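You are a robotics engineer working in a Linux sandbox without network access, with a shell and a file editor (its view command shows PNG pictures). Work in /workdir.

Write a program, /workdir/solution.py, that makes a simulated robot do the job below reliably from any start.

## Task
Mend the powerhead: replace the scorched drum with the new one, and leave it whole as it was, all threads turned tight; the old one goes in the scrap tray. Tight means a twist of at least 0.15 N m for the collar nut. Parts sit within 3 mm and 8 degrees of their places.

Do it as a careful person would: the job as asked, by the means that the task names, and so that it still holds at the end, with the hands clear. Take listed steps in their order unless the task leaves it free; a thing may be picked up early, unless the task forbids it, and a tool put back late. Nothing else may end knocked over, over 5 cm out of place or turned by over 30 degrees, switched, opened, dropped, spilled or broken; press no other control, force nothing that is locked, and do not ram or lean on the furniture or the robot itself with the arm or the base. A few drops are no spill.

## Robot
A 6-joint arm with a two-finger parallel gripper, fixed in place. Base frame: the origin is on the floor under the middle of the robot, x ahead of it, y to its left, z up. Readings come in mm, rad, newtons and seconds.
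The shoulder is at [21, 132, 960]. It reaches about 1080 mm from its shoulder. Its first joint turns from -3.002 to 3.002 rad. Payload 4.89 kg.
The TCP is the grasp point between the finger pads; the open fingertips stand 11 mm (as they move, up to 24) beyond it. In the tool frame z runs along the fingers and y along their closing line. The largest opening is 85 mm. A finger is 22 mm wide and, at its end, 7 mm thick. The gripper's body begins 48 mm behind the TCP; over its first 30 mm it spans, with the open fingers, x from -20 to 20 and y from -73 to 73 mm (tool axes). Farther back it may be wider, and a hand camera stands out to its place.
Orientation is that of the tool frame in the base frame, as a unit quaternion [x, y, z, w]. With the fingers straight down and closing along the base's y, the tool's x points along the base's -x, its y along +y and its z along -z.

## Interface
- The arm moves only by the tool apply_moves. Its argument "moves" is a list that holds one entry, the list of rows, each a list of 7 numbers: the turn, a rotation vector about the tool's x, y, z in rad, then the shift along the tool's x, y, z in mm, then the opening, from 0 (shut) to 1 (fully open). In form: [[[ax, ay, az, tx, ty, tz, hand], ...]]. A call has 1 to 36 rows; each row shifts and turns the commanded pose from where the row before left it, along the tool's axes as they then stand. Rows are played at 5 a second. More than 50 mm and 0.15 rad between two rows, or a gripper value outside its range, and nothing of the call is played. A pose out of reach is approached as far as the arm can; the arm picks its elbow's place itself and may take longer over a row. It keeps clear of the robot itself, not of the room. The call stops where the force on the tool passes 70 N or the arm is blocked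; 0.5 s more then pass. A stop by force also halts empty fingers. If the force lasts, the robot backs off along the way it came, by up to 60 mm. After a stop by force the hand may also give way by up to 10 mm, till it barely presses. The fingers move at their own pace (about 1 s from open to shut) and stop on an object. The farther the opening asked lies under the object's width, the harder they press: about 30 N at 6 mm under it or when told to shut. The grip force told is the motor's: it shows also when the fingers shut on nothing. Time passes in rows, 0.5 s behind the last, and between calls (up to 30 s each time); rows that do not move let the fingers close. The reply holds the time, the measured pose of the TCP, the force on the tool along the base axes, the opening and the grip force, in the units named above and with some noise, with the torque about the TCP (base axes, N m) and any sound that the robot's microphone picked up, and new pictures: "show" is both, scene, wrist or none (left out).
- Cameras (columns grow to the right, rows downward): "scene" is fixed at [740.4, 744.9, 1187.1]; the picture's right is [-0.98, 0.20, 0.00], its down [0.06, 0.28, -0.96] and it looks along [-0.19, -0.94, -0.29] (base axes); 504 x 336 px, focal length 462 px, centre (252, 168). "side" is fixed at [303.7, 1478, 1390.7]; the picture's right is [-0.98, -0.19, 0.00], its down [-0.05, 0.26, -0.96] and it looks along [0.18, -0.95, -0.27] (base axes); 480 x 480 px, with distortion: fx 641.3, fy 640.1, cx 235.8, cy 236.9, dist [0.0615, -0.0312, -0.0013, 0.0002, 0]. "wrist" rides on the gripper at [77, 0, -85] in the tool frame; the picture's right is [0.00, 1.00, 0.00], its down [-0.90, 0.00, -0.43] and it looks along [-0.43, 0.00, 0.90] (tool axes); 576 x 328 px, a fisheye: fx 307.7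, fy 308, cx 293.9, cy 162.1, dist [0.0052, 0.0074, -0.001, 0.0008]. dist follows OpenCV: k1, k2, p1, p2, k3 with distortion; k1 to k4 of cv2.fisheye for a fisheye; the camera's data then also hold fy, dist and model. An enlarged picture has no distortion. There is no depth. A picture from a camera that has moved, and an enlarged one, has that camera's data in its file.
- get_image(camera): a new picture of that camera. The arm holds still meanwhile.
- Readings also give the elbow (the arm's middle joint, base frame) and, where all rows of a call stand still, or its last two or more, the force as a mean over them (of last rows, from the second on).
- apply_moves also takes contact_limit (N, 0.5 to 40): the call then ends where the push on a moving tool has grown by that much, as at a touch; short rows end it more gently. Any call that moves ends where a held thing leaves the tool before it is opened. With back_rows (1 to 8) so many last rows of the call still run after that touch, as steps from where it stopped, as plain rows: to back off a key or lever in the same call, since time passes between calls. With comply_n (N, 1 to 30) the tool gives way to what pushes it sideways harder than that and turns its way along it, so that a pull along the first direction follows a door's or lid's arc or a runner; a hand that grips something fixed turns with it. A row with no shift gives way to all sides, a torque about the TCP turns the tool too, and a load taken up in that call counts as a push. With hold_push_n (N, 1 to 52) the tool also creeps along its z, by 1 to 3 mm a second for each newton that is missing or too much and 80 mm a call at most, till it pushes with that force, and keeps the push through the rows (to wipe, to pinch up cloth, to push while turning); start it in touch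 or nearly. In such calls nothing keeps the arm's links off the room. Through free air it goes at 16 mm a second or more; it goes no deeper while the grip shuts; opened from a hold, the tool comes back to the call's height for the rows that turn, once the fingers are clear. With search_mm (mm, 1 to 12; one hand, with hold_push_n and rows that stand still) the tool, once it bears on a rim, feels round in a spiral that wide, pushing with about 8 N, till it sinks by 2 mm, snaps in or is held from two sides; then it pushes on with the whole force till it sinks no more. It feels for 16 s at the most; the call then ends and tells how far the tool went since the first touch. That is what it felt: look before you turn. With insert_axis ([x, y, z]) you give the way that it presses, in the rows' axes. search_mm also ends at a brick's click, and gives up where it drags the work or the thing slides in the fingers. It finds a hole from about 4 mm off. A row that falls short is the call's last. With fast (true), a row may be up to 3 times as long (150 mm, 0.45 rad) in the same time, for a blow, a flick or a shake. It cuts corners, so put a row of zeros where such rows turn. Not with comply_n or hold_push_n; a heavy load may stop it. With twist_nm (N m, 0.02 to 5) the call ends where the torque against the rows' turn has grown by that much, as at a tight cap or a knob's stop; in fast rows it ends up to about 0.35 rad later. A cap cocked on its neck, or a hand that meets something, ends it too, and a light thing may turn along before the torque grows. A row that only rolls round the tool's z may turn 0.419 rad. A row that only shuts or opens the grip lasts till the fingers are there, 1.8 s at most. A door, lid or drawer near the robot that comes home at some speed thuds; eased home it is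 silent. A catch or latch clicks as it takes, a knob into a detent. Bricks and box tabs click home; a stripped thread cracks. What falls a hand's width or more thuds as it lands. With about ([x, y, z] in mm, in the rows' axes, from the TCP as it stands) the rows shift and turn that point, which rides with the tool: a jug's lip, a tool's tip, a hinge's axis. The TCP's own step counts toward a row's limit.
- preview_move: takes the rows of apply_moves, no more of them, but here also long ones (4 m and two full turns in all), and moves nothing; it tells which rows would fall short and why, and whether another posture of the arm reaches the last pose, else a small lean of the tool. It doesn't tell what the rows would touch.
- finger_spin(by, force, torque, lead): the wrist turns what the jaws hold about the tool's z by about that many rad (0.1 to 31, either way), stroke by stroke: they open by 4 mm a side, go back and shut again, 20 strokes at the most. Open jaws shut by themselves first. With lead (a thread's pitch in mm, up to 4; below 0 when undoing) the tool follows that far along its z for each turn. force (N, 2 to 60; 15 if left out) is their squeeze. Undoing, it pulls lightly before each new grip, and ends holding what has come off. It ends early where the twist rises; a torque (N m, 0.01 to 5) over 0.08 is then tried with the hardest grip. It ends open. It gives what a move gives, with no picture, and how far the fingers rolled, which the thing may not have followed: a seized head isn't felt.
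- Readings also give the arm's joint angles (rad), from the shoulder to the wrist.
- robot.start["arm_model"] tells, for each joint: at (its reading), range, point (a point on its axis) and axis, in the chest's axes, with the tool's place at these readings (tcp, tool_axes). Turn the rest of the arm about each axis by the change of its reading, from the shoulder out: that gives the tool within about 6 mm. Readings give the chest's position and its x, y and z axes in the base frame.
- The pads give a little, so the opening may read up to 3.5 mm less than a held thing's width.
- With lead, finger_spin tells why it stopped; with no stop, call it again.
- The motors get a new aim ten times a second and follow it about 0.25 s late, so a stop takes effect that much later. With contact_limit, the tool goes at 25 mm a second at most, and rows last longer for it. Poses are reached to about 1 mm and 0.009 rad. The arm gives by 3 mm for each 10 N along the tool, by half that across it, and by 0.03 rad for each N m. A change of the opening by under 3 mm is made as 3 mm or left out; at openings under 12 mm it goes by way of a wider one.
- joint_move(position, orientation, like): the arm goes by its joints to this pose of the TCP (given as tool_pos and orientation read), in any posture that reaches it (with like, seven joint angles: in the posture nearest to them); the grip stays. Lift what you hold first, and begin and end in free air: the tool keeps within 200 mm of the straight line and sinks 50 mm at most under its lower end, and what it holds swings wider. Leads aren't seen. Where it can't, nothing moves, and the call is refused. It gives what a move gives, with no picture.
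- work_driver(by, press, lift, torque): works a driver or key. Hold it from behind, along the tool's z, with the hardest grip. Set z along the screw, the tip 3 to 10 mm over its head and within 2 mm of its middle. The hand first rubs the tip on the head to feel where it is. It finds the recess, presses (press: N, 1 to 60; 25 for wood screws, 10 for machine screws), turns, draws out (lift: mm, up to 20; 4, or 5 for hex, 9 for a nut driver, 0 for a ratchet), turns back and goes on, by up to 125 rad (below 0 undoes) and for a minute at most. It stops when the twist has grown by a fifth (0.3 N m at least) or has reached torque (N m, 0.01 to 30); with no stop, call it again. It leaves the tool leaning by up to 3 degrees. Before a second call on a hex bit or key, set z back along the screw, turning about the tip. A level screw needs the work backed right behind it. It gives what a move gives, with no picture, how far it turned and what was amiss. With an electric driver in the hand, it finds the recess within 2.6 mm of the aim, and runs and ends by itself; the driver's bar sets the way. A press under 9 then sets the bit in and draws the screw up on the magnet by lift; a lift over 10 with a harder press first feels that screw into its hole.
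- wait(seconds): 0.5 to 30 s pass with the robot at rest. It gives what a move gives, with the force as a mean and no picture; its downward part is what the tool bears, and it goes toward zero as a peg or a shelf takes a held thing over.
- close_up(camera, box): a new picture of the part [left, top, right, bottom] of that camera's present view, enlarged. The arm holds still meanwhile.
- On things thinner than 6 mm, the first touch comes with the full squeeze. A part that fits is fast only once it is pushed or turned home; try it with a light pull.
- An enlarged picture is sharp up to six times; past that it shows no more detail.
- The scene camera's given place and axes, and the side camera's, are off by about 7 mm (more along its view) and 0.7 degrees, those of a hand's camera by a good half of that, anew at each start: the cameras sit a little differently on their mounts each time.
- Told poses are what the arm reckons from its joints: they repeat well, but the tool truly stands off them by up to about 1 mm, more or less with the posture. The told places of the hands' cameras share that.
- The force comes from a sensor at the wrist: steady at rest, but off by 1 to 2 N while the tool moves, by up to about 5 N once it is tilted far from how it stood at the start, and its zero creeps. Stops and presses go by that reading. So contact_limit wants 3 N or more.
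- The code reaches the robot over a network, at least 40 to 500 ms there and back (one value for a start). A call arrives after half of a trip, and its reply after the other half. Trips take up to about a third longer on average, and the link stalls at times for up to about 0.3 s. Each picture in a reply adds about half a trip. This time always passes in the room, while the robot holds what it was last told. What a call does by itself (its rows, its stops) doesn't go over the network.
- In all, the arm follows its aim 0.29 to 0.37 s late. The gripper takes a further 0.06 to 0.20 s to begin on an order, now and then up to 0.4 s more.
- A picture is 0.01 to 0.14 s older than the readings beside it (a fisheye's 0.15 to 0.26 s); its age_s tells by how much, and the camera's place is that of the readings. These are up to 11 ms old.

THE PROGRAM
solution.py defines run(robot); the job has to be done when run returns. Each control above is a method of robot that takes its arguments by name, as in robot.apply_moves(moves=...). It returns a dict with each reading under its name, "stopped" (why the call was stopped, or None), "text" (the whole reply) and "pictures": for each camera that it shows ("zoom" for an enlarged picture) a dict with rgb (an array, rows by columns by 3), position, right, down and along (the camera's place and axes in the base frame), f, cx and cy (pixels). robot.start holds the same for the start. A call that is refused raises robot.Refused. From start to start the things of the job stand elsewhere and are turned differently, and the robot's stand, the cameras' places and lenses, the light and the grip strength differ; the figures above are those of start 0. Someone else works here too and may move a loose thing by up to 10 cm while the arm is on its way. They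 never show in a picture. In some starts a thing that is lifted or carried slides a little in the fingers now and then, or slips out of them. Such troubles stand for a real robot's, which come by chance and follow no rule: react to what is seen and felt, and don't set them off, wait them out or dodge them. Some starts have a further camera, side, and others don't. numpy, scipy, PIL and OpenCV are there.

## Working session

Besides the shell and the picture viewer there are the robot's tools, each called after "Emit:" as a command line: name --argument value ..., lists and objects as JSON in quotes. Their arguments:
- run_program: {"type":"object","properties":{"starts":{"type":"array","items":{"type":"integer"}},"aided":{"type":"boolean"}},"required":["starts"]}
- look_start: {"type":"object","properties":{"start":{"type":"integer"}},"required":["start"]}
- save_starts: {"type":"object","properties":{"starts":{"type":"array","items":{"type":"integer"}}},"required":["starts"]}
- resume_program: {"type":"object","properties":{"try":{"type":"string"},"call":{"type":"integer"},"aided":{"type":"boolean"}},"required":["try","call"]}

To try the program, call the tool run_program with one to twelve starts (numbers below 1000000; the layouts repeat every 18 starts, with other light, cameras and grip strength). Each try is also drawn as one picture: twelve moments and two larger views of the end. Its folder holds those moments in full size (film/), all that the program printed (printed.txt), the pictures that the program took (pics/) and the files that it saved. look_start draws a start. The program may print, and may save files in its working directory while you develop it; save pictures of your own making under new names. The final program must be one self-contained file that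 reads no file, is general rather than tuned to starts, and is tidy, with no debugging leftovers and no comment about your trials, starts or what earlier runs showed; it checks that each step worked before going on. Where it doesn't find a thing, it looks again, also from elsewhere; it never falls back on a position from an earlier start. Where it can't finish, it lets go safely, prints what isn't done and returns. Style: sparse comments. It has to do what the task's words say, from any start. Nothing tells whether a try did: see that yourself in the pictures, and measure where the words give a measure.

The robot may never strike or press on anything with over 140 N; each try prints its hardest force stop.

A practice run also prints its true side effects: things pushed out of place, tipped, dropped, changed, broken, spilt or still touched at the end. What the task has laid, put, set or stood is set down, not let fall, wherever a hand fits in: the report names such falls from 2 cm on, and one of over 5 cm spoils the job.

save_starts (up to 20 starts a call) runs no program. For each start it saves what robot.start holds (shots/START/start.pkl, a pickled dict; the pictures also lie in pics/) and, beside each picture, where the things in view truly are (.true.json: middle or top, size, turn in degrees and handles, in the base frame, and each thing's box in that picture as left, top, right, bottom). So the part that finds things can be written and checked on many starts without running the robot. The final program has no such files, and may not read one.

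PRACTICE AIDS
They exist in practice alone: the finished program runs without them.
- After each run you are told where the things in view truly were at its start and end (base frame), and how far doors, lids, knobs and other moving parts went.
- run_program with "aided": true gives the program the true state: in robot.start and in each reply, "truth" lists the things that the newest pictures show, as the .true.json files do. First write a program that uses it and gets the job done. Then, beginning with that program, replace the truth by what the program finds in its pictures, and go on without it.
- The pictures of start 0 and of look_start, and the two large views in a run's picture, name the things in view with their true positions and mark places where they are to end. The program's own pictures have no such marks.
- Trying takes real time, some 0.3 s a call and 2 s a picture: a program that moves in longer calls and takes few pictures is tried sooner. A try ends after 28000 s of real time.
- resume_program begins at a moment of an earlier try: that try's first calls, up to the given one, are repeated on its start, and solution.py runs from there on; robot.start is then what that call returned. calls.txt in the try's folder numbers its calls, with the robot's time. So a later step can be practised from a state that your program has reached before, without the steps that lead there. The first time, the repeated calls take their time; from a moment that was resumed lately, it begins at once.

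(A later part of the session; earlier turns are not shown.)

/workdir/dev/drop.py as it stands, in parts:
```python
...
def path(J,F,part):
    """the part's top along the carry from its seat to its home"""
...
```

```bash
cd /workdir && cat src/d_find.py
```

```text
# ---------------------------------------------------------------- finding things

class Workplace:
    """Knows where things are, looks for them, and takes the hand among them."""

    def __init__(self, robot):
        self.robot = robot
        self.arm = Arm(robot)
        self.frame = self.board = self.tray = self.leaflet = self.shaft = self.studs = None
        self.nuts = [make_nut(), make_nut()]
        self.cover, self.collar = make_cover(), make_collar()
        self.washer, self.sprocket = make_washer(), make_sprocket()
        self.old_drum, self.new_drum = make_drum('scorched drum', SCORCHED), make_drum('new drum', STEEL)
        self.parts = [*self.nuts, self.cover, self.collar, self.washer, self.sprocket, self.old_drum, self.new_drum]
        self.held = None
        self.grasp = self.grasp_axes = self.grasp_width = None
        self.earlier = {station: [] for station in STATIONS}
        self.felt = []  # blocks where something unseen was touched

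    @property
    def front(self):
        """The tool's yaw with the camera on the side away from the leaflet."""
        return self.frame.yaw - np.pi / 2

    def z(self, height):
        return self.frame.origin[2] + height

    def known(self, but=None):
        return [part for part in self.parts if part.pos is not None and not part.lost and part not in (but, self.held)]

    def obstacles(self, but=None):
        groups = [(self.frame, POWERHEAD_BLOCKS), (self.board, BOARD_BLOCKS), (self.tray, TRAY_BLOCKS),
                  (self.leaflet, LEAFLET_BLOCKS)]
        groups += [part.blocks() for part in self.known(but)] + ([] if but else self.felt)
        return Obstacles([group for group in groups if group[0]])

    def check_grip(self):
        if self.held and abs(self.arm.width - self.grasp_width) > 4.5:
            raise Slipped(f'the {self.held.name} is not in the fingers')

    def load(self):
        """Points on the held part, in the tool's axes."""
        return self.grasp + self.held.shape.cloud @ self.grasp_axes.T if self.held else np.zeros((0, 3))

    def safe_heights(self, poses):
        things = self.obstacles()
        cloud = join(hand_cloud(self.arm.opening, self.arm.width), self.load())
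        margin = 12 if self.held and self.held is not self.cover else 20
        clouds = [cloud @ tool_axes(pose[3], pose[4:]).T for pose in poses]
        return np.array([(things.floors(pose[:3] + c, 14) - c[:, 2]).max() + margin for pose, c in zip(poses, clouds)])

    def travel(self, pos, yaw, lean=NO_LEAN):
        """Go over whatever is in the way; a part is carried no higher than that needs."""
        arm = self.arm
        goal = np.array([*pos, yaw, *lean])
        stride = 25 if self.held else 40
        count = int(max(apart(arm.aim, pos) / stride, np.linalg.norm(goal[3:] - arm.aim[3:]) / 0.13))
        way = np.linspace(arm.aim, goal, count + 2) if count else np.zeros((0, 7))
        if count:
            need = maximum_filter1d(self.safe_heights(way), 3)
            floor = slice(None, None, count + 1 if self.held else 1)
            need[floor] = np.maximum(need, way[:, 2])[floor]
            way[:, 2] = np.minimum(np.maximum.accumulate(need), np.maximum.accumulate(need[::-1])[::-1])
        arm.follow([*way, goal], step=35 if self.held else 45, rest=2)
        self.check_grip()

    def viewpoint(self, pos):
        pos = self.arm.within_reach(pos)
        lowest, = self.safe_heights([np.array([*pos, self.front, *NO_LEAN])])
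        return self.arm.within_reach(level(pos, max(pos[2], lowest)))

    # ---- the powerhead

    def places_to_try(self):
        middle = level(self.arm.shoulder, BENCH_GUESS + 100)
        pics = self.robot.start['pictures']
        patches = [biggest_patch(View(pics[name]), red, middle, 1100, 0.2)
                   for name in ('scene', 'wrist', 'side') if name in pics]
        places = [place for place, area in patches if area > 6000]
        return places + [middle + turn(a) @ [650, 0, 0] for a in (0, -0.7, 0.7, -1.4, 1.4, -2.1, 2.1)]

    def find_powerhead(self):
        arm = self.arm
        height = max(arm.pos[2], BENCH_GUESS + 340)
        for place in self.places_to_try():
            for _ in range(2):
                away = level(place - arm.shoulder, 0)
                distance = np.linalg.norm(away)
                stand = arm.shoulder + away * np.clip(distance - 40, 420, 780) / distance
                arm.move(level(stand, height), np.pi + np.arctan2(away[1], away[0]), rest=2)
                view = arm.picture()
                middle, area = biggest_patch(view, red, level(place, BENCH_GUESS + 132), 350, 0.5)
                if area < 8000:
                    break
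                fit = best(match(view, COVER_WHOLE, along_sight(view, middle, BENCH_GUESS + BLOCK[2] + dz), 70, 0.6,
                                 fan(0, np.pi, 0.05)) for dz in (-30, 0, 30))
                fit = best(match(view, COVER_WHOLE, along_sight(view, fit.pos, fit.pos[2] + dz), 4, 1.5,
                                 fan(fit.yaw, 0.04, 0.01)) for dz in range(-20, 21, 4))
                show('overview', fit)  #DBG
                if fit.score > 0.4:
                    yaw = nearest(fit.yaw, arm.yaw + np.pi / 2)
                    self.frame = Frame(fit.pos - turn(yaw) @ BLOCK, yaw)
                    return
                place = middle
        raise Trouble('the powerhead was not found')

    def feel_height(self):
        arm, block = self.arm, self.frame.at(*BLOCK)
        arm.opening = 17.
        arm.move(level(block, arm.pos[2]), self.front)
        arm.move(block + UP * 50)
        if not arm.move(block - UP * 5, step=4, touch=4):
            raise Trouble('the cover was not felt')
        arm.shift(UP * 3)
        arm.shift(-UP * 6, step=1, touch=3)
        self.frame.origin[2] = arm.pos[2] - tip_length(arm.width) - BLOCK[2]

    def calibrate(self):
        """Find the error of the camera's mount, and the nuts, from views all round the cover."""
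        arm, frame = self.arm, self.frame
        outlines = [LABEL, VENTS, NUT_FACE, NUT_FACE]
        marks = np.array([frame.at(*BLOCK), frame.at(-32.9, 0, 132)] + [frame.at(u, 0, 145) for u in STUDS])
        yaws = [frame.yaw] * 4
        pics = []
        arm.shift(UP * 26)
        arm.opening = FULL_OPEN
        for u, z, quarters, radius in ((0, 196, 0, 60), (45, 196, -1, 70), (45, 280, 0, 105),
                                       (45, 196, 1, 70), (100, 196, 0, 55)):
            arm.move(frame.at(u, 0, z), self.front + quarters * np.pi / 2, rest=2)
            pics.append(arm.close_up(frame.at(u, 0, 140), radius).pic)

        def sharpness(mount):
            view = View(pics[0], mount)
            return sum(match(view, outlines[k], marks[k], 14, 3, fan(frame.yaw, 0.02, 0.01)).score for k in (0, 1))

        mount = max((np.array([0, 0, d, 0, 0, 0.]) for d in range(-15, 16, 3)), key=sharpness)
        for span in (14, 3, 1.5):
            sightings = []
            for pic in pics:
                view = View(pic, mount)
                for k, outline in enumerate(outlines):
                    if view.shows(marks[k] + outline[:, :3] @ turn(frame.yaw).T):
                        slack = SIXTH / 2 if k > 1 and span > 2 else 0.02
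                        fit = measure(view, outline, marks[k], span, yaws[k], slack)
                        if fit.score > 0.45:
                            sightings.append((pic, k, view.pixel(fit.pos), fit))

            def misses(x):
                points = marks + np.column_stack([x[6:].reshape(-1, 2), np.zeros(4)])
                errors = [(View(pic, x[:6]).pixel(points[k]) - pixel) * np.linalg.norm(points[k] - pic['position'])
                          / pic['f'] / 0.1 for pic, k, pixel, _ in sightings]
                return np.concatenate([*errors, x[:3] / 4, x[3:6] / 0.008])

            if len(sightings) < 7 or len({k for _, k, _, _ in sightings}) < 4:
                raise Trouble('the cover and its nuts could not be made out')
            solved = least_squares(misses, np.append(mount, np.zeros(8)), loss='soft_l1', x_scale='jac')
            mount = solved.x[:6]
            marks[:, :2] += solved.x[6:].reshape(-1, 2)
            yaws = [best(s[3] for s in sightings if s[1] == k).yaw for k in range(4)]
            note('calib', mount[:3], np.degrees(mount[3:]), len(sightings), 'rms', np.sqrt(np.mean(solved.fun[:-6] ** 2)) * 0.1, np.array([s[3].score for s in sightings]))  #DBG
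        if np.median(np.abs(solved.fun)) > 2.5 or abs(apart(marks[2], marks[3]) - 48) > 1.5:
            raise Trouble('the views of the cover do not agree')
        arm.mount = mount
        line = marks[3] - marks[1]
        yaw = nearest(np.arctan2(line[1], line[0]), frame.yaw)
        self.frame = Frame(level(marks[2:].mean(0) - turn(yaw) @ [np.mean(STUDS), 0, 0], frame.origin[2]), yaw)
        DBG['frame'] = self.frame  #DBG
        note('frame', self.frame.origin, np.degrees(yaw), [loc(m) for m in marks])  #DBG
        pickle.dump((self.frame.origin, yaw, mount, marks), open('calib.pkl', 'wb'))  #DBG
        self.studs = marks[2:]
        self.shaft = self.frame.at(0, 0)
        for nut, place, nut_yaw in zip(self.nuts, self.studs, yaws[2:]):
            nut.put(place, nut_yaw)
        self.cover.put(marks[0], yaw)
        for part in (self.collar, self.washer, self.sprocket, self.old_drum):
            part.put(self.frame.at(0, 0, part.seat), yaw)

    def measure_shaft(self):
        top = level(self.shaft, self.z(SHAFT_TOP))
        self.arm.opening = 50.
        for height in (45, 60, 35):
            self.travel(top + UP * height, self.front)
            fit = measure(self.arm.close_up(top, 16), SHAFT_END, top, 3, res=9)
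            show('shaft', fit)  #DBG
            if fit.score > 0.4:
                self.shaft = fit.pos
                return
        raise Trouble('the crankshaft was not made out')

    # ---- the bench

    def look_from(self, station):
        if not self.held:
            self.arm.opening = FULL_OPEN
        self.travel(self.arm.within_reach(self.frame.at(*station)), self.front)
        return self.arm.picture()

    def survey(self, stations):
        """Keep pictures of the bench, to tell later where something has come to lie."""
        for station in stations:
            self.earlier[station].append(self.look_from(station))

    def find_board(self):
        around = self.frame.at(290, 0, BOARD_TOP)
        fit = best(measure(self.earlier[station][0], BOARD, around, 110, self.frame.yaw, 0.6, 2)
                   for station in STATIONS[3:5])
        show('board', fit)  #DBG
        if fit.score > 0.4:
            self.board = Frame(level(fit.pos, self.z(0)), fit.yaw)

    def find_leaflet(self):
        """Seek the pose in which the margin of its panel is whitest against what lies round it."""
        def border(out):
            return np.array([(u, -1.5 * out, 0) for u in range(-195, 196, 30)]
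                            + [(side * (210 + out), LEAFLET_SLOPE * z, z)
                               for side in (-1, 1) for z in range(10, 100, 15)])

        places = np.array([self.frame.at(u, v) for u in range(-120, 220, 7) for v in range(70, 250, 6)])
        fits = []
        for yaw in fan(self.frame.yaw, 0.45, 0.03):
            contrast = 0
            for station in STATIONS[:5]:
                view = self.earlier[station][0]
                inner, outer = (view.colours(places[:, None] + border(out) @ turn(yaw).T).min(-1) for out in (-5, 5))
                contrast += (inner - outer > 70).mean(1) / 5
            fits.append(Fit(places[contrast.argmax()], yaw, contrast.max()))
        fit = best(fits)
        show('leaflet', fit, 'clutch leaflet')  #DBG
        if fit.score > 0.2:
            self.leaflet = Frame(fit.pos, fit.yaw)

    def upright_match(self, part, view, station):
        around = self.frame.at(station[0], 0, part.height)
        return match(view, part.outline, around, 110, 1.5, fan(0, part.period / 2, 0.12))

    def find_new_drum(self):
        drum = self.new_drum
        fit = best(self.upright_match(drum, self.earlier[station][0], station) for station in STATIONS[:6])
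        show('new drum', fit)  #DBG
        drum.put(fit.pos, fit.yaw)
        drum.lost = fit.score < 0.35

    def sight_tray(self, view):
        around = level(self.tray.origin if self.tray else view.pos, self.z(TRAY_RIM))
        middle, area = biggest_patch(view, green, around, 220, 0.5)
        if area < 800:
            return False
        fit = best(measure(view, TRAY, middle, 65, self.frame.yaw + k * np.pi / 4, np.pi / 8, 2) for k in (-1, 0, 1, 2))
        show(f'tray {area}', fit, 'scrap tray')  #DBG
        if fit.score > 0.3:
            self.tray = Frame(level(fit.pos, self.z(0)), fit.yaw)
        return fit.score > 0.3

    def find_tray(self):
        if not any(self.sight_tray(self.look_from(station)) for station in STATIONS):
            raise Trouble('the scrap tray was not found')

    def see(self, part, span, slack=SIXTH / 2):
        view = self.arm.close_up(part.pos, part.radius + span + 6)
        return measure(view, part.outline, part.pos, span, part.yaw, min(slack, part.period / 2))

    def leads(self, part):
        """Places where the part may lie, the likeliest first."""
        things, middle, rise = self.obstacles(part), part.middle(), part.shape.size / 2
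        last = level(middle, min(middle[2], things.support(middle, part.radius) + rise))
        yield last
        look_from = lru_cache(None)(self.look_from)
        stations = sorted(STATIONS, key=lambda station: apart(self.frame.at(*station), last))
        for surveys, station in product((2, 1), stations):
            view = look_from(station)
            around = self.frame.at(station[0], station[1] + 40)
            spots = changes(self.earlier[station][:surveys], view, around, part.radius, part.tint)
            note('changes', DBG['shots'], station, [loc(p)[:2].round().tolist() for p in spots], DBG['shares'], true(part.name))  #DBG
            for spot in spots[:6]:
                ray = np.linspace(view.pos, spot, 150)
                yield along_sight(view, spot, ray[np.argmax(things.gaps(ray) < 1), 2] + rise)
            fit = self.upright_match(part, view, station)
            if fit.score > 0.4:
                part.put(fit.pos, fit.yaw)
                yield part.middle()

    def views_of(self, place, size, things):
        """Close views from three sides from which little hides the place."""
        arm = self.arm
        u, v, z = self.frame.local(place)
        arm.opening = FULL_OPEN
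        stands = [self.viewpoint(self.frame.at(u + du, v + dv, z + 40 + min(size, 90)))
                  for du, dv in ((-65, 50), (0, -30), (65, 50), (-75, 85), (75, 85), (0, 20), (0, 90))]

        def hidden(stand):
            eye = stand + tool_axes(self.front) @ arm.lens_pos
            return sum(things.gaps(np.linspace(place + 8 * UP + aside, eye, 40)[3:]).min() == 0
                       for aside in 0.3 * size * heading(fan(0, 2.5, 1.25)))

        views = []
        for stand in sorted(stands, key=hidden)[:3]:
            self.travel(stand, self.front)
            views.append(arm.close_up(place, size))
        return views

    def inspect(self, part, place):
        """Score, middle and axes of the part's likeliest pose at about that place."""
        things, shape = self.obstacles(part), part.shape
        span = 30 + shape.size / 4
        views = self.views_of(place, shape.size + span, things)
        score, middle, axes = locate(views, shape, place, span, part.attitudes(), things)
        colour = np.mean([tinted(view.colours(middle + shape.inside @ axes.T), part.tint) for view in views])
        note('inspect', part.name, DBG['shots'], 'at', loc(place), f's={score:.2f} c={colour:.2f}', loc(middle), 'tilt', round(np.degrees(np.arccos(axes[2, 2]))), true(part.name))  #DBG
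        for other in self.known(part):
            twin = other.name == part.name
            if np.linalg.norm(other.middle() - middle) < (12 if twin else 4):
                score *= 0 if twin else 0.6
        return score * (colour > 0.25), middle, axes

    def adopt(self, part, middle, axes):
        things, shape = self.obstacles(part), part.shape
        if part.reversible and axes[2, 2] < 0:
            axes = axes * [1, -1, -1]
        if abs(axes[2, 2]) > np.cos(0.2 if things.flat(middle, part.radius) else 0.03 + 0.9 / shape.size):
            side = np.sign(axes[2, 2])
            axes = turn(np.arctan2(axes[1, 0], axes[0, 0]) if part.period else self.frame.yaw) * [1, side, side]
            resting = things.support(middle, part.radius) + part.height / 2
            if abs(middle[2] - resting) < 2.5:
                middle = level(middle, resting)
        part.pos, part.axes, part.lost = middle - axes @ shape.middle, axes, False

    def search(self, part, trust_last):
        """Follow the leads until the part is plainly seen, or else settle for the best sighting."""
        tried, sightings, last = [], [], part.middle()

        def worth_a_look(place):
            doubtful = any(score > 0.3 and np.linalg.norm(middle - place) < 15 for score, middle, _ in sightings)
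            looks = sum(np.linalg.norm(other - place) < 18 for other in tried)
            return looks < 1 + doubtful and self.frame.local(place)[1] > FRONT_EDGE

        for place in self.leads(part):
            for score, middle, axes in sightings:
                if score > 0.42 and np.linalg.norm(middle - place) < 15 and trust_last:
                    return self.adopt(part, middle, axes)
            while worth_a_look(place):
                score, middle, axes = self.inspect(part, place)
                expected = trust_last and np.linalg.norm(middle - last) < 20
                if score > (0.5 if expected else 0.65 if apart(middle, place) < 20 else 0.95):
                    return self.adopt(part, middle, axes)
                tried.append(place)
                sightings.append((score, middle, axes))
                if score > 0.3:
                    place = middle
        sightings = [(score - apart(middle, last) / 1500, middle, axes)
                     for score, middle, axes in sightings if score > 0.35]
        if not sightings:
            raise Trouble(f'the {part.name} was not found')
        self.adopt(part, *max(sightings, key=lambda sighting: sighting[0])[1:])
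```

Emit:
run_program --starts '[132,133,134,135,136,137,138,139,140,141,142,143]'

```text
start 132: the program ran to its end; ended at 764 s after 376 calls; force stops 0; side effects: none; picture: runs/044_start132/film.png
truly, at the start (base frame, mm): new drum middle [878.0, -102.0, 734.0], turned 49.0 degrees; clutch cover middle [657.0, -382.0, 846.0], turned -135.0 degrees; collar nut middle [635.0, -404.0, 859.0], turned -135.0 degrees; collar nut middle [601.0, -438.0, 859.0], turned -135.0 degrees; scorched drum middle [690.0, -350.0, 821.0], turned -135.0 degrees; scrap tray top [912.0, -254.0, 724.0], turned -135.0 degrees; clutch parts board middle [481.0, -537.0, 729.0], turned -135.0 degrees
truly, at the end (base frame, mm): new drum middle [690.0, -349.0, 821.0], turned 45.0 degrees; clutch cover middle [657.0, -383.0, 846.0], turned -135.0 degrees; collar nut middle [635.0, -404.0, 859.0], turned -51.0 degrees; collar nut middle [601.0, -438.0, 859.0], turned -57.0 degrees; scorched drum middle [912.0, -254.0, 738.0], turned -135.0 degrees; scrap tray top [912.0, -254.0, 724.0], turned -135.0 degrees; scrap tray middle [912.0, -254.0, 734.0], turned -135.0 degrees
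Done: the new drum is fitted, both nuts are tight, and the scorched drum is in the tray.

start 133: the program ran to its end; ended at 1034 s after 428 calls; force stops 0; side effects: none; picture: runs/044_start133/film.png
truly, at the start (base frame, mm): new drum middle [720.0, -212.0, 734.0], turned 108.0 degrees; clutch cover middle [586.0, -453.0, 846.0], turned -135.0 degrees; collar nut middle [564.0, -475.0, 859.0], turned -135.0 degrees; collar nut middle [531.0, -509.0, 859.0], turned -135.0 degrees; scorched drum middle [619.0, -420.0, 821.0], turned -135.0 degrees; scrap tray top [842.0, -325.0, 724.0], turned -135.0 degrees
truly, at the end (base frame, mm): new drum middle [619.0, -421.0, 821.0], turned 105.0 degrees; clutch cover middle [587.0, -453.0, 846.0], turned -135.0 degrees; collar nut middle [564.0, -475.0, 859.0], turned 62.0 degrees; collar nut middle [531.0, -509.0, 859.0], turned -62.0 degrees; scorched drum middle [841.0, -324.0, 738.0], turned -135.0 degrees; scrap tray top [842.0, -325.0, 724.0], turned -135.0 degrees; scrap tray middle [842.0, -325.0, 734.0], turned -135.0 degrees
Done: the new drum is fitted, both nuts are tight, and the scorched drum is in the tray.

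start 134: the program ran to its end; ended at 744 s after 349 calls; force stops 0; side effects: none; picture: runs/044_start134/film.png
truly, at the start (base frame, mm): new drum middle [715.0, -110.0, 734.0], turned 159.0 degrees; clutch cover middle [586.0, -312.0, 846.0], turned -135.0 degrees; collar nut middle [564.0, -334.0, 859.0], turned -135.0 degrees; collar nut middle [530.0, -367.0, 859.0], turned -135.0 degrees; scorched drum middle [619.0, -279.0, 821.0], turned -135.0 degrees; scrap tray top [842.0, -184.0, 724.0], turned -135.0 degrees; clutch parts board middle [410.0, -467.0, 729.0], turned -135.0 degrees
truly, at the end (base frame, mm): new drum middle [619.0, -279.0, 821.0], turned 166.0 degrees; clutch cover middle [586.0, -312.0, 846.0], turned -135.0 degrees; collar nut middle [564.0, -334.0, 859.0], turned -48.0 degrees; collar nut middle [530.0, -367.0, 859.0], turned -57.0 degrees; scorched drum middle [841.0, -184.0, 738.0], turned -135.0 degrees; scrap tray top [842.0, -184.0, 724.0], turned -135.0 degrees; scrap tray middle [842.0, -184.0, 734.0], turned -135.0 degrees
Done: the new drum is fitted, both nuts are tight, and the scorched drum is in the tray.

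start 135: the program ran to its end; ended at 781 s after 358 calls; force stops 0; side effects: none; picture: runs/044_start135/film.png
truly, at the start (base frame, mm): new drum middle [860.0, -193.0, 734.0], turned 83.0 degrees; clutch cover middle [657.0, -453.0, 846.0], turned -135.0 degrees; collar nut middle [635.0, -475.0, 859.0], turned -135.0 degrees; collar nut middle [601.0, -509.0, 859.0], turned -135.0 degrees; scorched drum middle [690.0, -420.0, 821.0], turned -135.0 degrees; scrap tray top [912.0, -325.0, 724.0], turned -135.0 degrees
truly, at the end (base frame, mm): new drum middle [690.0, -421.0, 821.0], turned 105.0 degrees; clutch cover middle [657.0, -453.0, 846.0], turned -135.0 degrees; collar nut middle [635.0, -475.0, 859.0], turned -54.0 degrees; collar nut middle [601.0, -509.0, 859.0], turned -62.0 degrees; scorched drum middle [904.0, -320.0, 738.0], turned -136.0 degrees; scrap tray top [912.0, -325.0, 724.0], turned -135.0 degrees; scrap tray middle [912.0, -325.0, 734.0], turned -135.0 degrees; clutch leaflet middle [912.0, -600.0, 853.0], turned -139.0 degrees
Done: the new drum is fitted, both nuts are tight, and the scorched drum is in the tray.

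start 136: the program ran to its end; ended at 860 s after 357 calls; force stops 0; side effects: none; picture: runs/044_start136/film.png
truly, at the start (base frame, mm): new drum middle [715.0, -130.0, 734.0], turned -179.0 degrees; clutch cover middle [586.0, -312.0, 846.0], turned -135.0 degrees; collar nut middle [564.0, -334.0, 859.0], turned -135.0 degrees; collar nut middle [530.0, -368.0, 859.0], turned -135.0 degrees; scorched drum middle [619.0, -279.0, 821.0], turned -135.0 degrees; scrap tray top [841.0, -184.0, 724.0], turned -135.0 degrees; clutch parts board middle [410.0, -467.0, 729.0], turned -135.0 degrees; clutch leaflet middle [719.0, -516.0, 853.0], turned -146.0 degrees
truly, at the end (base frame, mm): new drum middle [619.0, -279.0, 821.0], turned -132.0 degrees; clutch cover middle [586.0, -312.0, 846.0], turned -135.0 degrees; collar nut middle [564.0, -334.0, 859.0], turned -48.0 degrees; collar nut middle [530.0, -368.0, 859.0], turned -57.0 degrees; scorched drum middle [842.0, -183.0, 738.0], turned -135.0 degrees; scrap tray top [841.0, -184.0, 724.0], turned -135.0 degrees; scrap tray middle [841.0, -184.0, 734.0], turned -135.0 degrees
Done: the new drum is fitted, both nuts are tight, and the scorched drum is in the tray.

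start 137: the program ran to its end; ended at 981 s after 442 calls; force stops 0; side effects: none; picture: runs/044_start137/film.png
truly, at the start (base frame, mm): new drum middle [855.0, -196.0, 734.0], turned 97.0 degrees; rim sprocket middle [689.0, -421.0, 829.0], turned -135.0 degrees; clutch cover middle [657.0, -453.0, 846.0], turned -135.0 degrees; collar nut middle [635.0, -475.0, 859.0], turned -135.0 degrees; collar nut middle [601.0, -509.0, 859.0], turned -135.0 degrees; scorched drum middle [689.0, -421.0, 821.0], turned -135.0 degrees; scrap tray top [912.0, -325.0, 724.0], turned -135.0 degrees
truly, at the end (base frame, mm): new drum middle [689.0, -421.0, 821.0], turned 105.0 degrees; rim sprocket middle [689.0, -420.0, 829.0], turned 105.0 degrees; clutch cover middle [657.0, -454.0, 846.0], turned -135.0 degrees; collar nut middle [635.0, -475.0, 859.0], turned -55.0 degrees; collar nut middle [601.0, -509.0, 859.0], turned -62.0 degrees; scorched drum middle [904.0, -321.0, 738.0], turned -135.0 degrees; scrap tray top [912.0, -325.0, 724.0], turned -135.0 degrees; scrap tray middle [912.0, -325.0, 734.0], turned -135.0 degrees
Done: the new drum is fitted, both nuts are tight, and the scorched drum is in the tray.

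start 138: the program ran to its end; ended at 760 s after 343 calls; force stops 0; side effects: none; picture: runs/044_start138/film.png
truly, at the start (base frame, mm): new drum middle [758.0, -89.0, 734.0], turned -118.0 degrees; clutch cover middle [586.0, -312.0, 846.0], turned -135.0 degrees; collar nut middle [564.0, -334.0, 859.0], turned -135.0 degrees; collar nut middle [530.0, -367.0, 859.0], turned -135.0 degrees; scorched drum middle [619.0, -279.0, 821.0], turned -135.0 degrees; scrap tray top [842.0, -184.0, 724.0], turned -135.0 degrees
truly, at the end (base frame, mm): new drum middle [619.0, -279.0, 821.0], turned -134.0 degrees; clutch cover middle [586.0, -312.0, 846.0], turned -135.0 degrees; collar nut middle [564.0, -334.0, 859.0], turned -47.0 degrees; collar nut middle [530.0, -367.0, 859.0], turned -54.0 degrees; scorched drum middle [841.0, -183.0, 738.0], turned -135.0 degrees; scrap tray top [842.0, -184.0, 724.0], turned -135.0 degrees; scrap tray middle [842.0, -184.0, 734.0], turned -135.0 degrees
Done: the new drum is fitted, both nuts are tight, and the scorched drum is in the tray.

start 139: the program ran to its end; ended at 803 s after 371 calls; force stops 0; side effects: none; picture: runs/044_start139/film.png
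truly, at the start (base frame, mm): new drum middle [786.0, -270.0, 734.0], turned -129.0 degrees; rim sprocket middle [654.0, -456.0, 829.0], turned -135.0 degrees; clutch cover middle [622.0, -488.0, 846.0], turned -135.0 degrees; collar nut middle [600.0, -510.0, 859.0], turned -135.0 degrees; collar nut middle [566.0, -544.0, 859.0], turned -135.0 degrees; scorched drum middle [654.0, -456.0, 821.0], turned -135.0 degrees; scrap tray top [877.0, -360.0, 724.0], turned -135.0 degrees
truly, at the end (base frame, mm): new drum middle [654.0, -456.0, 821.0], turned -136.0 degrees; rim sprocket middle [654.0, -455.0, 829.0], turned -136.0 degrees; clutch cover middle [622.0, -489.0, 846.0], turned -135.0 degrees; collar nut middle [600.0, -510.0, 859.0], turned -57.0 degrees; collar nut middle [566.0, -544.0, 859.0], turned -62.0 degrees; scorched drum middle [877.0, -360.0, 738.0], turned -135.0 degrees; scrap tray top [877.0, -360.0, 724.0], turned -135.0 degrees; scrap tray middle [877.0, -360.0, 734.0], turned -135.0 degrees; clutch leaflet middle [864.0, -649.0, 853.0], turned -136.0 degrees
Done: the new drum is fitted, both nuts are tight, and the scorched drum is in the tray.

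start 140: the program ran to its end; ended at 853 s after 366 calls; force stops 0; side effects: none; picture: runs/044_start140/film.png
truly, at the start (base frame, mm): new drum middle [823.0, -89.0, 734.0], turned -39.0 degrees; rim sprocket middle [654.0, -314.0, 829.0], turned -135.0 degrees; clutch cover middle [622.0, -347.0, 846.0], turned -135.0 degrees; collar nut middle [600.0, -369.0, 859.0], turned -135.0 degrees; collar nut middle [566.0, -403.0, 859.0], turned -135.0 degrees; scorched drum middle [654.0, -314.0, 821.0], turned -135.0 degrees; scrap tray top [877.0, -219.0, 724.0], turned -135.0 degrees; clutch parts board middle [446.0, -502.0, 729.0], turned -135.0 degrees
truly, at the end (base frame, mm): new drum middle [654.0, -314.0, 821.0], turned -16.0 degrees; rim sprocket middle [654.0, -314.0, 829.0], turned -136.0 degrees; clutch cover middle [621.0, -347.0, 846.0], turned -135.0 degrees; collar nut middle [600.0, -369.0, 859.0], turned -51.0 degrees; collar nut middle [566.0, -403.0, 859.0], turned -55.0 degrees; scorched drum middle [877.0, -218.0, 738.0], turned -135.0 degrees; scrap tray top [877.0, -219.0, 724.0], turned -135.0 degrees; scrap tray middle [877.0, -219.0, 734.0], turned -135.0 degrees
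Done: the new drum is fitted, both nuts are tight, and the scorched drum is in the tray.

start 141: the program ran to its end; ended at 810 s after 399 calls; force stops 0; side effects: none; picture: runs/044_start141/film.png
truly, at the start (base frame, mm): new drum middle [828.0, -92.0, 734.0], turned 173.0 degrees; clutch cover middle [622.0, -347.0, 846.0], turned -135.0 degrees; collar nut middle [600.0, -369.0, 859.0], turned -135.0 degrees; collar nut middle [566.0, -403.0, 859.0], turned -135.0 degrees; scorched drum middle [654.0, -314.0, 821.0], turned -135.0 degrees; scrap tray top [877.0, -219.0, 724.0], turned -135.0 degrees
truly, at the end (base frame, mm): new drum middle [654.0, -314.0, 821.0], turned 172.0 degrees; clutch cover middle [622.0, -347.0, 846.0], turned -135.0 degrees; collar nut middle [600.0, -369.0, 859.0], turned -50.0 degrees; collar nut middle [566.0, -403.0, 859.0], turned -56.0 degrees; scorched drum middle [877.0, -219.0, 738.0], turned -135.0 degrees; scrap tray top [877.0, -219.0, 724.0], turned -135.0 degrees; scrap tray middle [877.0, -219.0, 734.0], turned -135.0 degrees
Done: the new drum is fitted, both nuts are tight, and the scorched drum is in the tray.

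start 142: the program ran to its end; ended at 918 s after 383 calls; force stops 0; side effects: none; picture: runs/044_start142/film.png
truly, at the start (base frame, mm): new drum middle [810.0, -125.0, 734.0], turned -148.0 degrees; rim sprocket middle [654.0, -385.0, 829.0], turned -135.0 degrees; clutch cover middle [622.0, -418.0, 846.0], turned -135.0 degrees; collar nut middle [600.0, -440.0, 859.0], turned -135.0 degrees; collar nut middle [566.0, -474.0, 859.0], turned -135.0 degrees; scorched drum middle [654.0, -385.0, 821.0], turned -135.0 degrees; scrap tray top [877.0, -290.0, 724.0], turned -135.0 degrees
truly, at the end (base frame, mm): new drum middle [654.0, -385.0, 821.0], turned -135.0 degrees; rim sprocket middle [654.0, -385.0, 829.0], turned -75.0 degrees; clutch cover middle [621.0, -418.0, 846.0], turned -135.0 degrees; collar nut middle [600.0, -440.0, 859.0], turned -52.0 degrees; collar nut middle [566.0, -474.0, 859.0], turned -59.0 degrees; scorched drum middle [877.0, -288.0, 738.0], turned -135.0 degrees; scrap tray top [877.0, -290.0, 724.0], turned -135.0 degrees; scrap tray middle [877.0, -290.0, 734.0], turned -135.0 degrees
Done: the new drum is fitted, both nuts are tight, and the scorched drum is in the tray.

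start 143: the program ran to its end; ended at 828 s after 354 calls; force stops 0; side effects: none; picture: runs/044_start143/film.png
truly, at the start (base frame, mm): new drum middle [613.0, -212.0, 734.0], turned 175.0 degrees; rim sprocket middle [513.0, -385.0, 829.0], turned -135.0 degrees; clutch cover middle [480.0, -418.0, 846.0], turned -135.0 degrees; collar nut middle [458.0, -440.0, 859.0], turned -135.0 degrees; collar nut middle [424.0, -474.0, 859.0], turned -135.0 degrees; scorched drum middle [513.0, -385.0, 821.0], turned -135.0 degrees; scrap tray top [736.0, -290.0, 724.0], turned -135.0 degrees
truly, at the end (base frame, mm): new drum middle [513.0, -385.0, 821.0], turned 165.0 degrees; clutch cover middle [481.0, -417.0, 846.0], turned -135.0 degrees; collar nut middle [458.0, -440.0, 859.0], turned -62.0 degrees; collar nut middle [424.0, -474.0, 859.0], turned -69.0 degrees; scorched drum middle [735.0, -289.0, 738.0], turned -135.0 degrees; scrap tray top [736.0, -290.0, 724.0], turned -135.0 degrees; scrap tray middle [736.0, -290.0, 734.0], turned -135.0 degrees
Done: the new drum is fitted, both nuts are tight, and the scorched drum is in the tray.
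```

View /workdir/runs/044_start133/film.png

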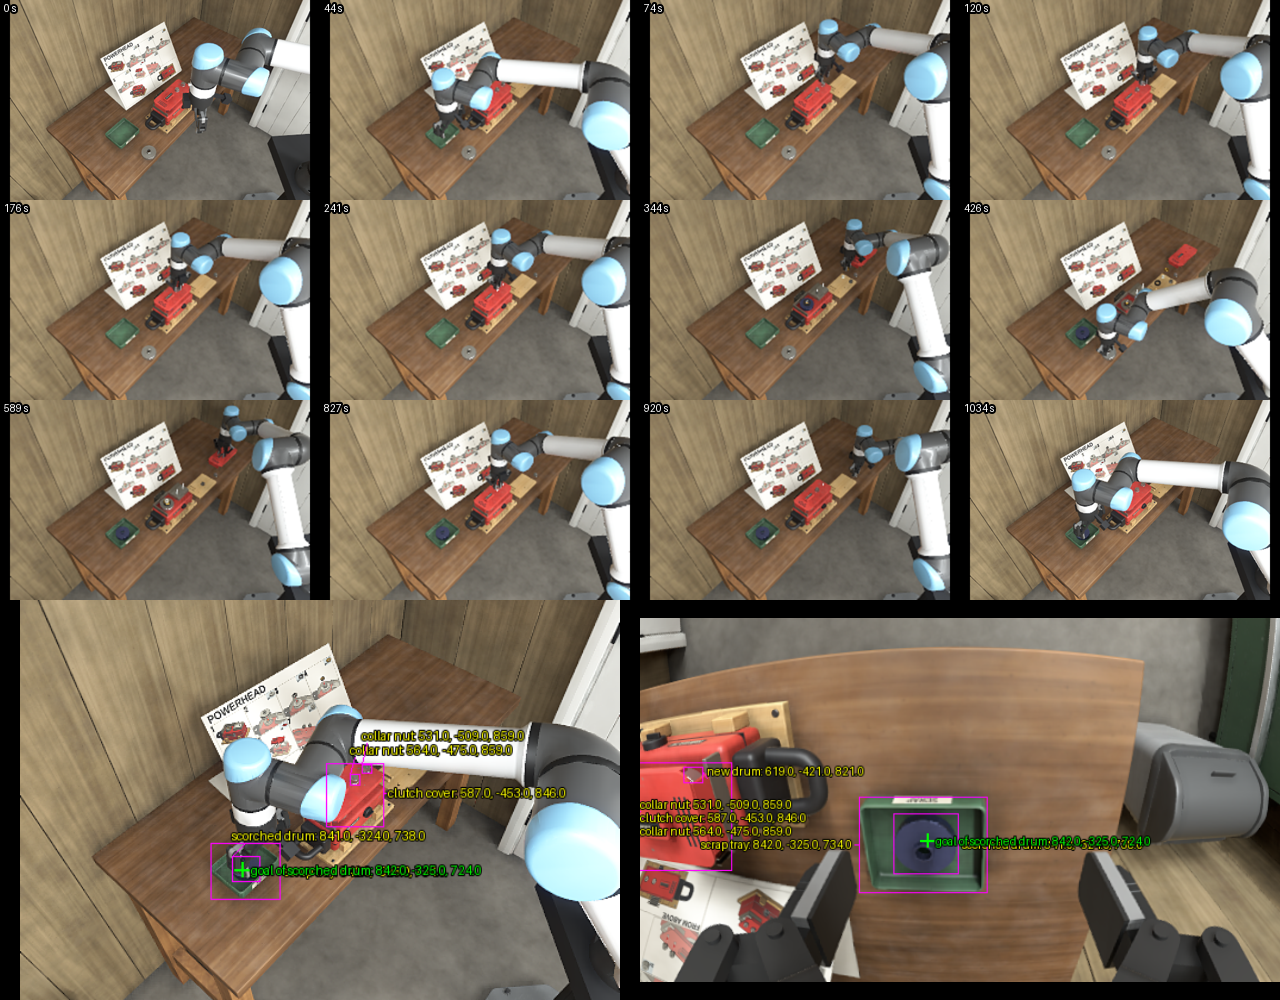

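View /workdir/runs/044_start137/film.png

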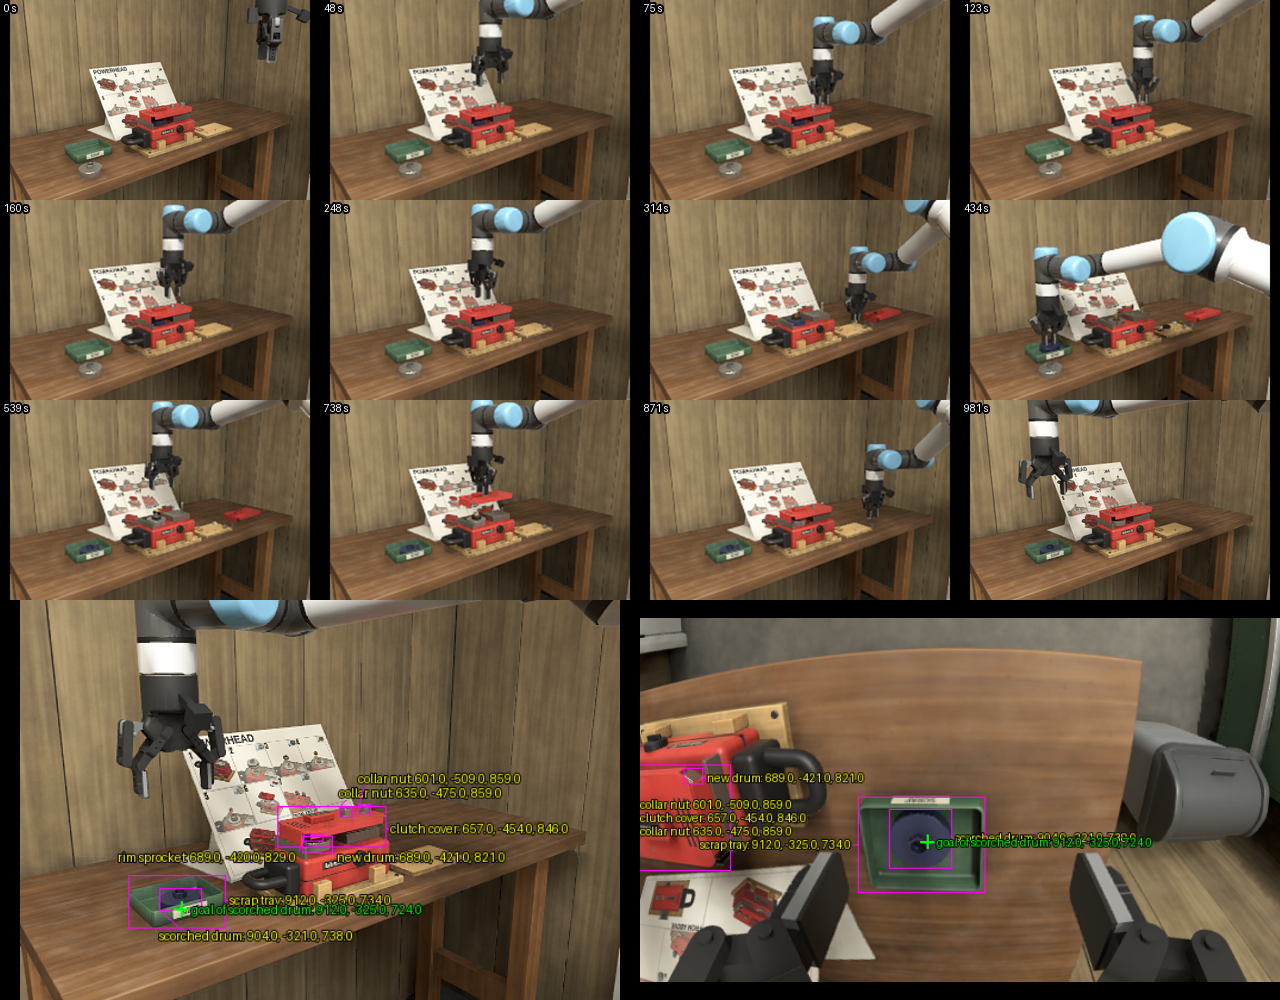

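```bash
cd /workdir && ls runs/044_start133 && head -5 runs/044_start133/calls.txt | cut -c1-300; for s in $(seq 132 143); do echo -n "$s: "; grep -c "left the tool" runs/044_start$s/calls.txt; done; cat dev/slips.py | head -30
```

```text
calls.txt
film
film.png
pics
printed.txt
solution.py
1 3.0 s apply_moves
2 3.2 s get_image
3 8.6 s apply_moves
4 10.8 s apply_moves
5 13.4 s apply_moves
132: 0
133: 0
134: 0
135: 0
136: 0
137: 0
138: 0
139: 0
140: 0
141: 0
142: 0
143: 0
import glob,re,sys
n=0
for f in sorted(glob.glob('/workdir/runs/0*_start*/log.txt')):
    L=open(f).read().splitlines()
    src=open(f.replace('log.txt','solution.py')).read()
    natural='DROPS = 0' in src and 'DRILL = 0' in src or 'DROPS' not in src
    n+=natural
    step=''
    for i,l in enumerate(L):
        if l.startswith('====='): step=l[6:]
        if 'stopped in row' in l and 'the held thing left' in l:
            m=re.search(r'\] (\S+) n=(\d+).*?p=\[(.*?)\].*?stopped in row (\d+)',l)
            T=next((re.search(r'T\[.*',x).group(0) for x in L[i:i+60] if x.startswith('inspect') and 'T[' in x),'')
            print(f.split('/')[3],'N' if natural else 'd',step[:28].ljust(28),m[1][:22].ljust(22),f'{m[4]}/{m[2]}'.ljust(6),' '.join(m[3].split()).ljust(20),T[:42])
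print(n)
```

```bash
cd /workdir && cmp solution.py runs/044_start133/solution.py && echo same; for s in $(seq 132 143); do echo -n "$s: calls $(wc -l < runs/044_start$s/calls.txt) img $(grep -c get_image runs/044_start$s/calls.txt) zoom $(grep -c close_up runs/044_start$s/calls.txt) pics $(ls runs/044_start$s/pics/*.png | wc -l) "; awk '{print $4}' runs/044_start$s/calls.txt | sort -u | tr '\n' ' '; echo; done; awk 'NF>4' runs/044_start133/calls.txt | head; ls runs/044_start133/pics | head -8
```

```text
same
132: calls 376 img 19 zoom 50 pics 72 apply_moves close_up get_image 
133: calls 428 img 20 zoom 66 pics 89 apply_moves close_up get_image 
134: calls 349 img 19 zoom 50 pics 72 apply_moves close_up get_image 
135: calls 358 img 19 zoom 50 pics 72 apply_moves close_up get_image 
136: calls 357 img 19 zoom 50 pics 72 apply_moves close_up get_image 
137: calls 442 img 20 zoom 66 pics 89 apply_moves close_up get_image 
138: calls 343 img 19 zoom 50 pics 72 apply_moves close_up get_image 
139: calls 371 img 19 zoom 50 pics 72 apply_moves close_up get_image 
140: calls 366 img 20 zoom 57 pics 80 apply_moves close_up get_image 
141: calls 399 img 19 zoom 55 pics 77 apply_moves close_up get_image 
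142: calls 383 img 21 zoom 62 pics 86 apply_moves close_up get_image 
143: calls 354 img 19 zoom 50 pics 72 apply_moves close_up get_image 
000_scene.json
000_scene.png
000_side.json
000_side.png
000_wrist.json
000_wrist.png
002_wrist.json
002_wrist.png
```

```bash
cd /workdir && cat > dev/sheet44.py <<'E'
import glob,sys,cv2,numpy as np,os
for s in sys.argv[1:]:
    fs=sorted(glob.glob(f'/workdir/runs/044_start{s}/pics/*.png'))[17:]
    ims=[]
    for f in fs:
        im=cv2.resize(cv2.imread(f),(128,112),interpolation=cv2.INTER_AREA)
        cv2.putText(im,os.path.basename(f)[:5],(2,12),0,0.42,(0,255,255),1)
        ims.append(im)
    while len(ims)%12: ims.append(np.zeros_like(ims[0]))
    cv2.imwrite(f'/workdir/pics/sheet44_{s}.png',np.vstack([np.hstack(ims[k:k+12]) for k in range(0,len(ims),12)]))
E
python3 dev/sheet44.py 133 137 140 141 142
```

```text
(no output)
```

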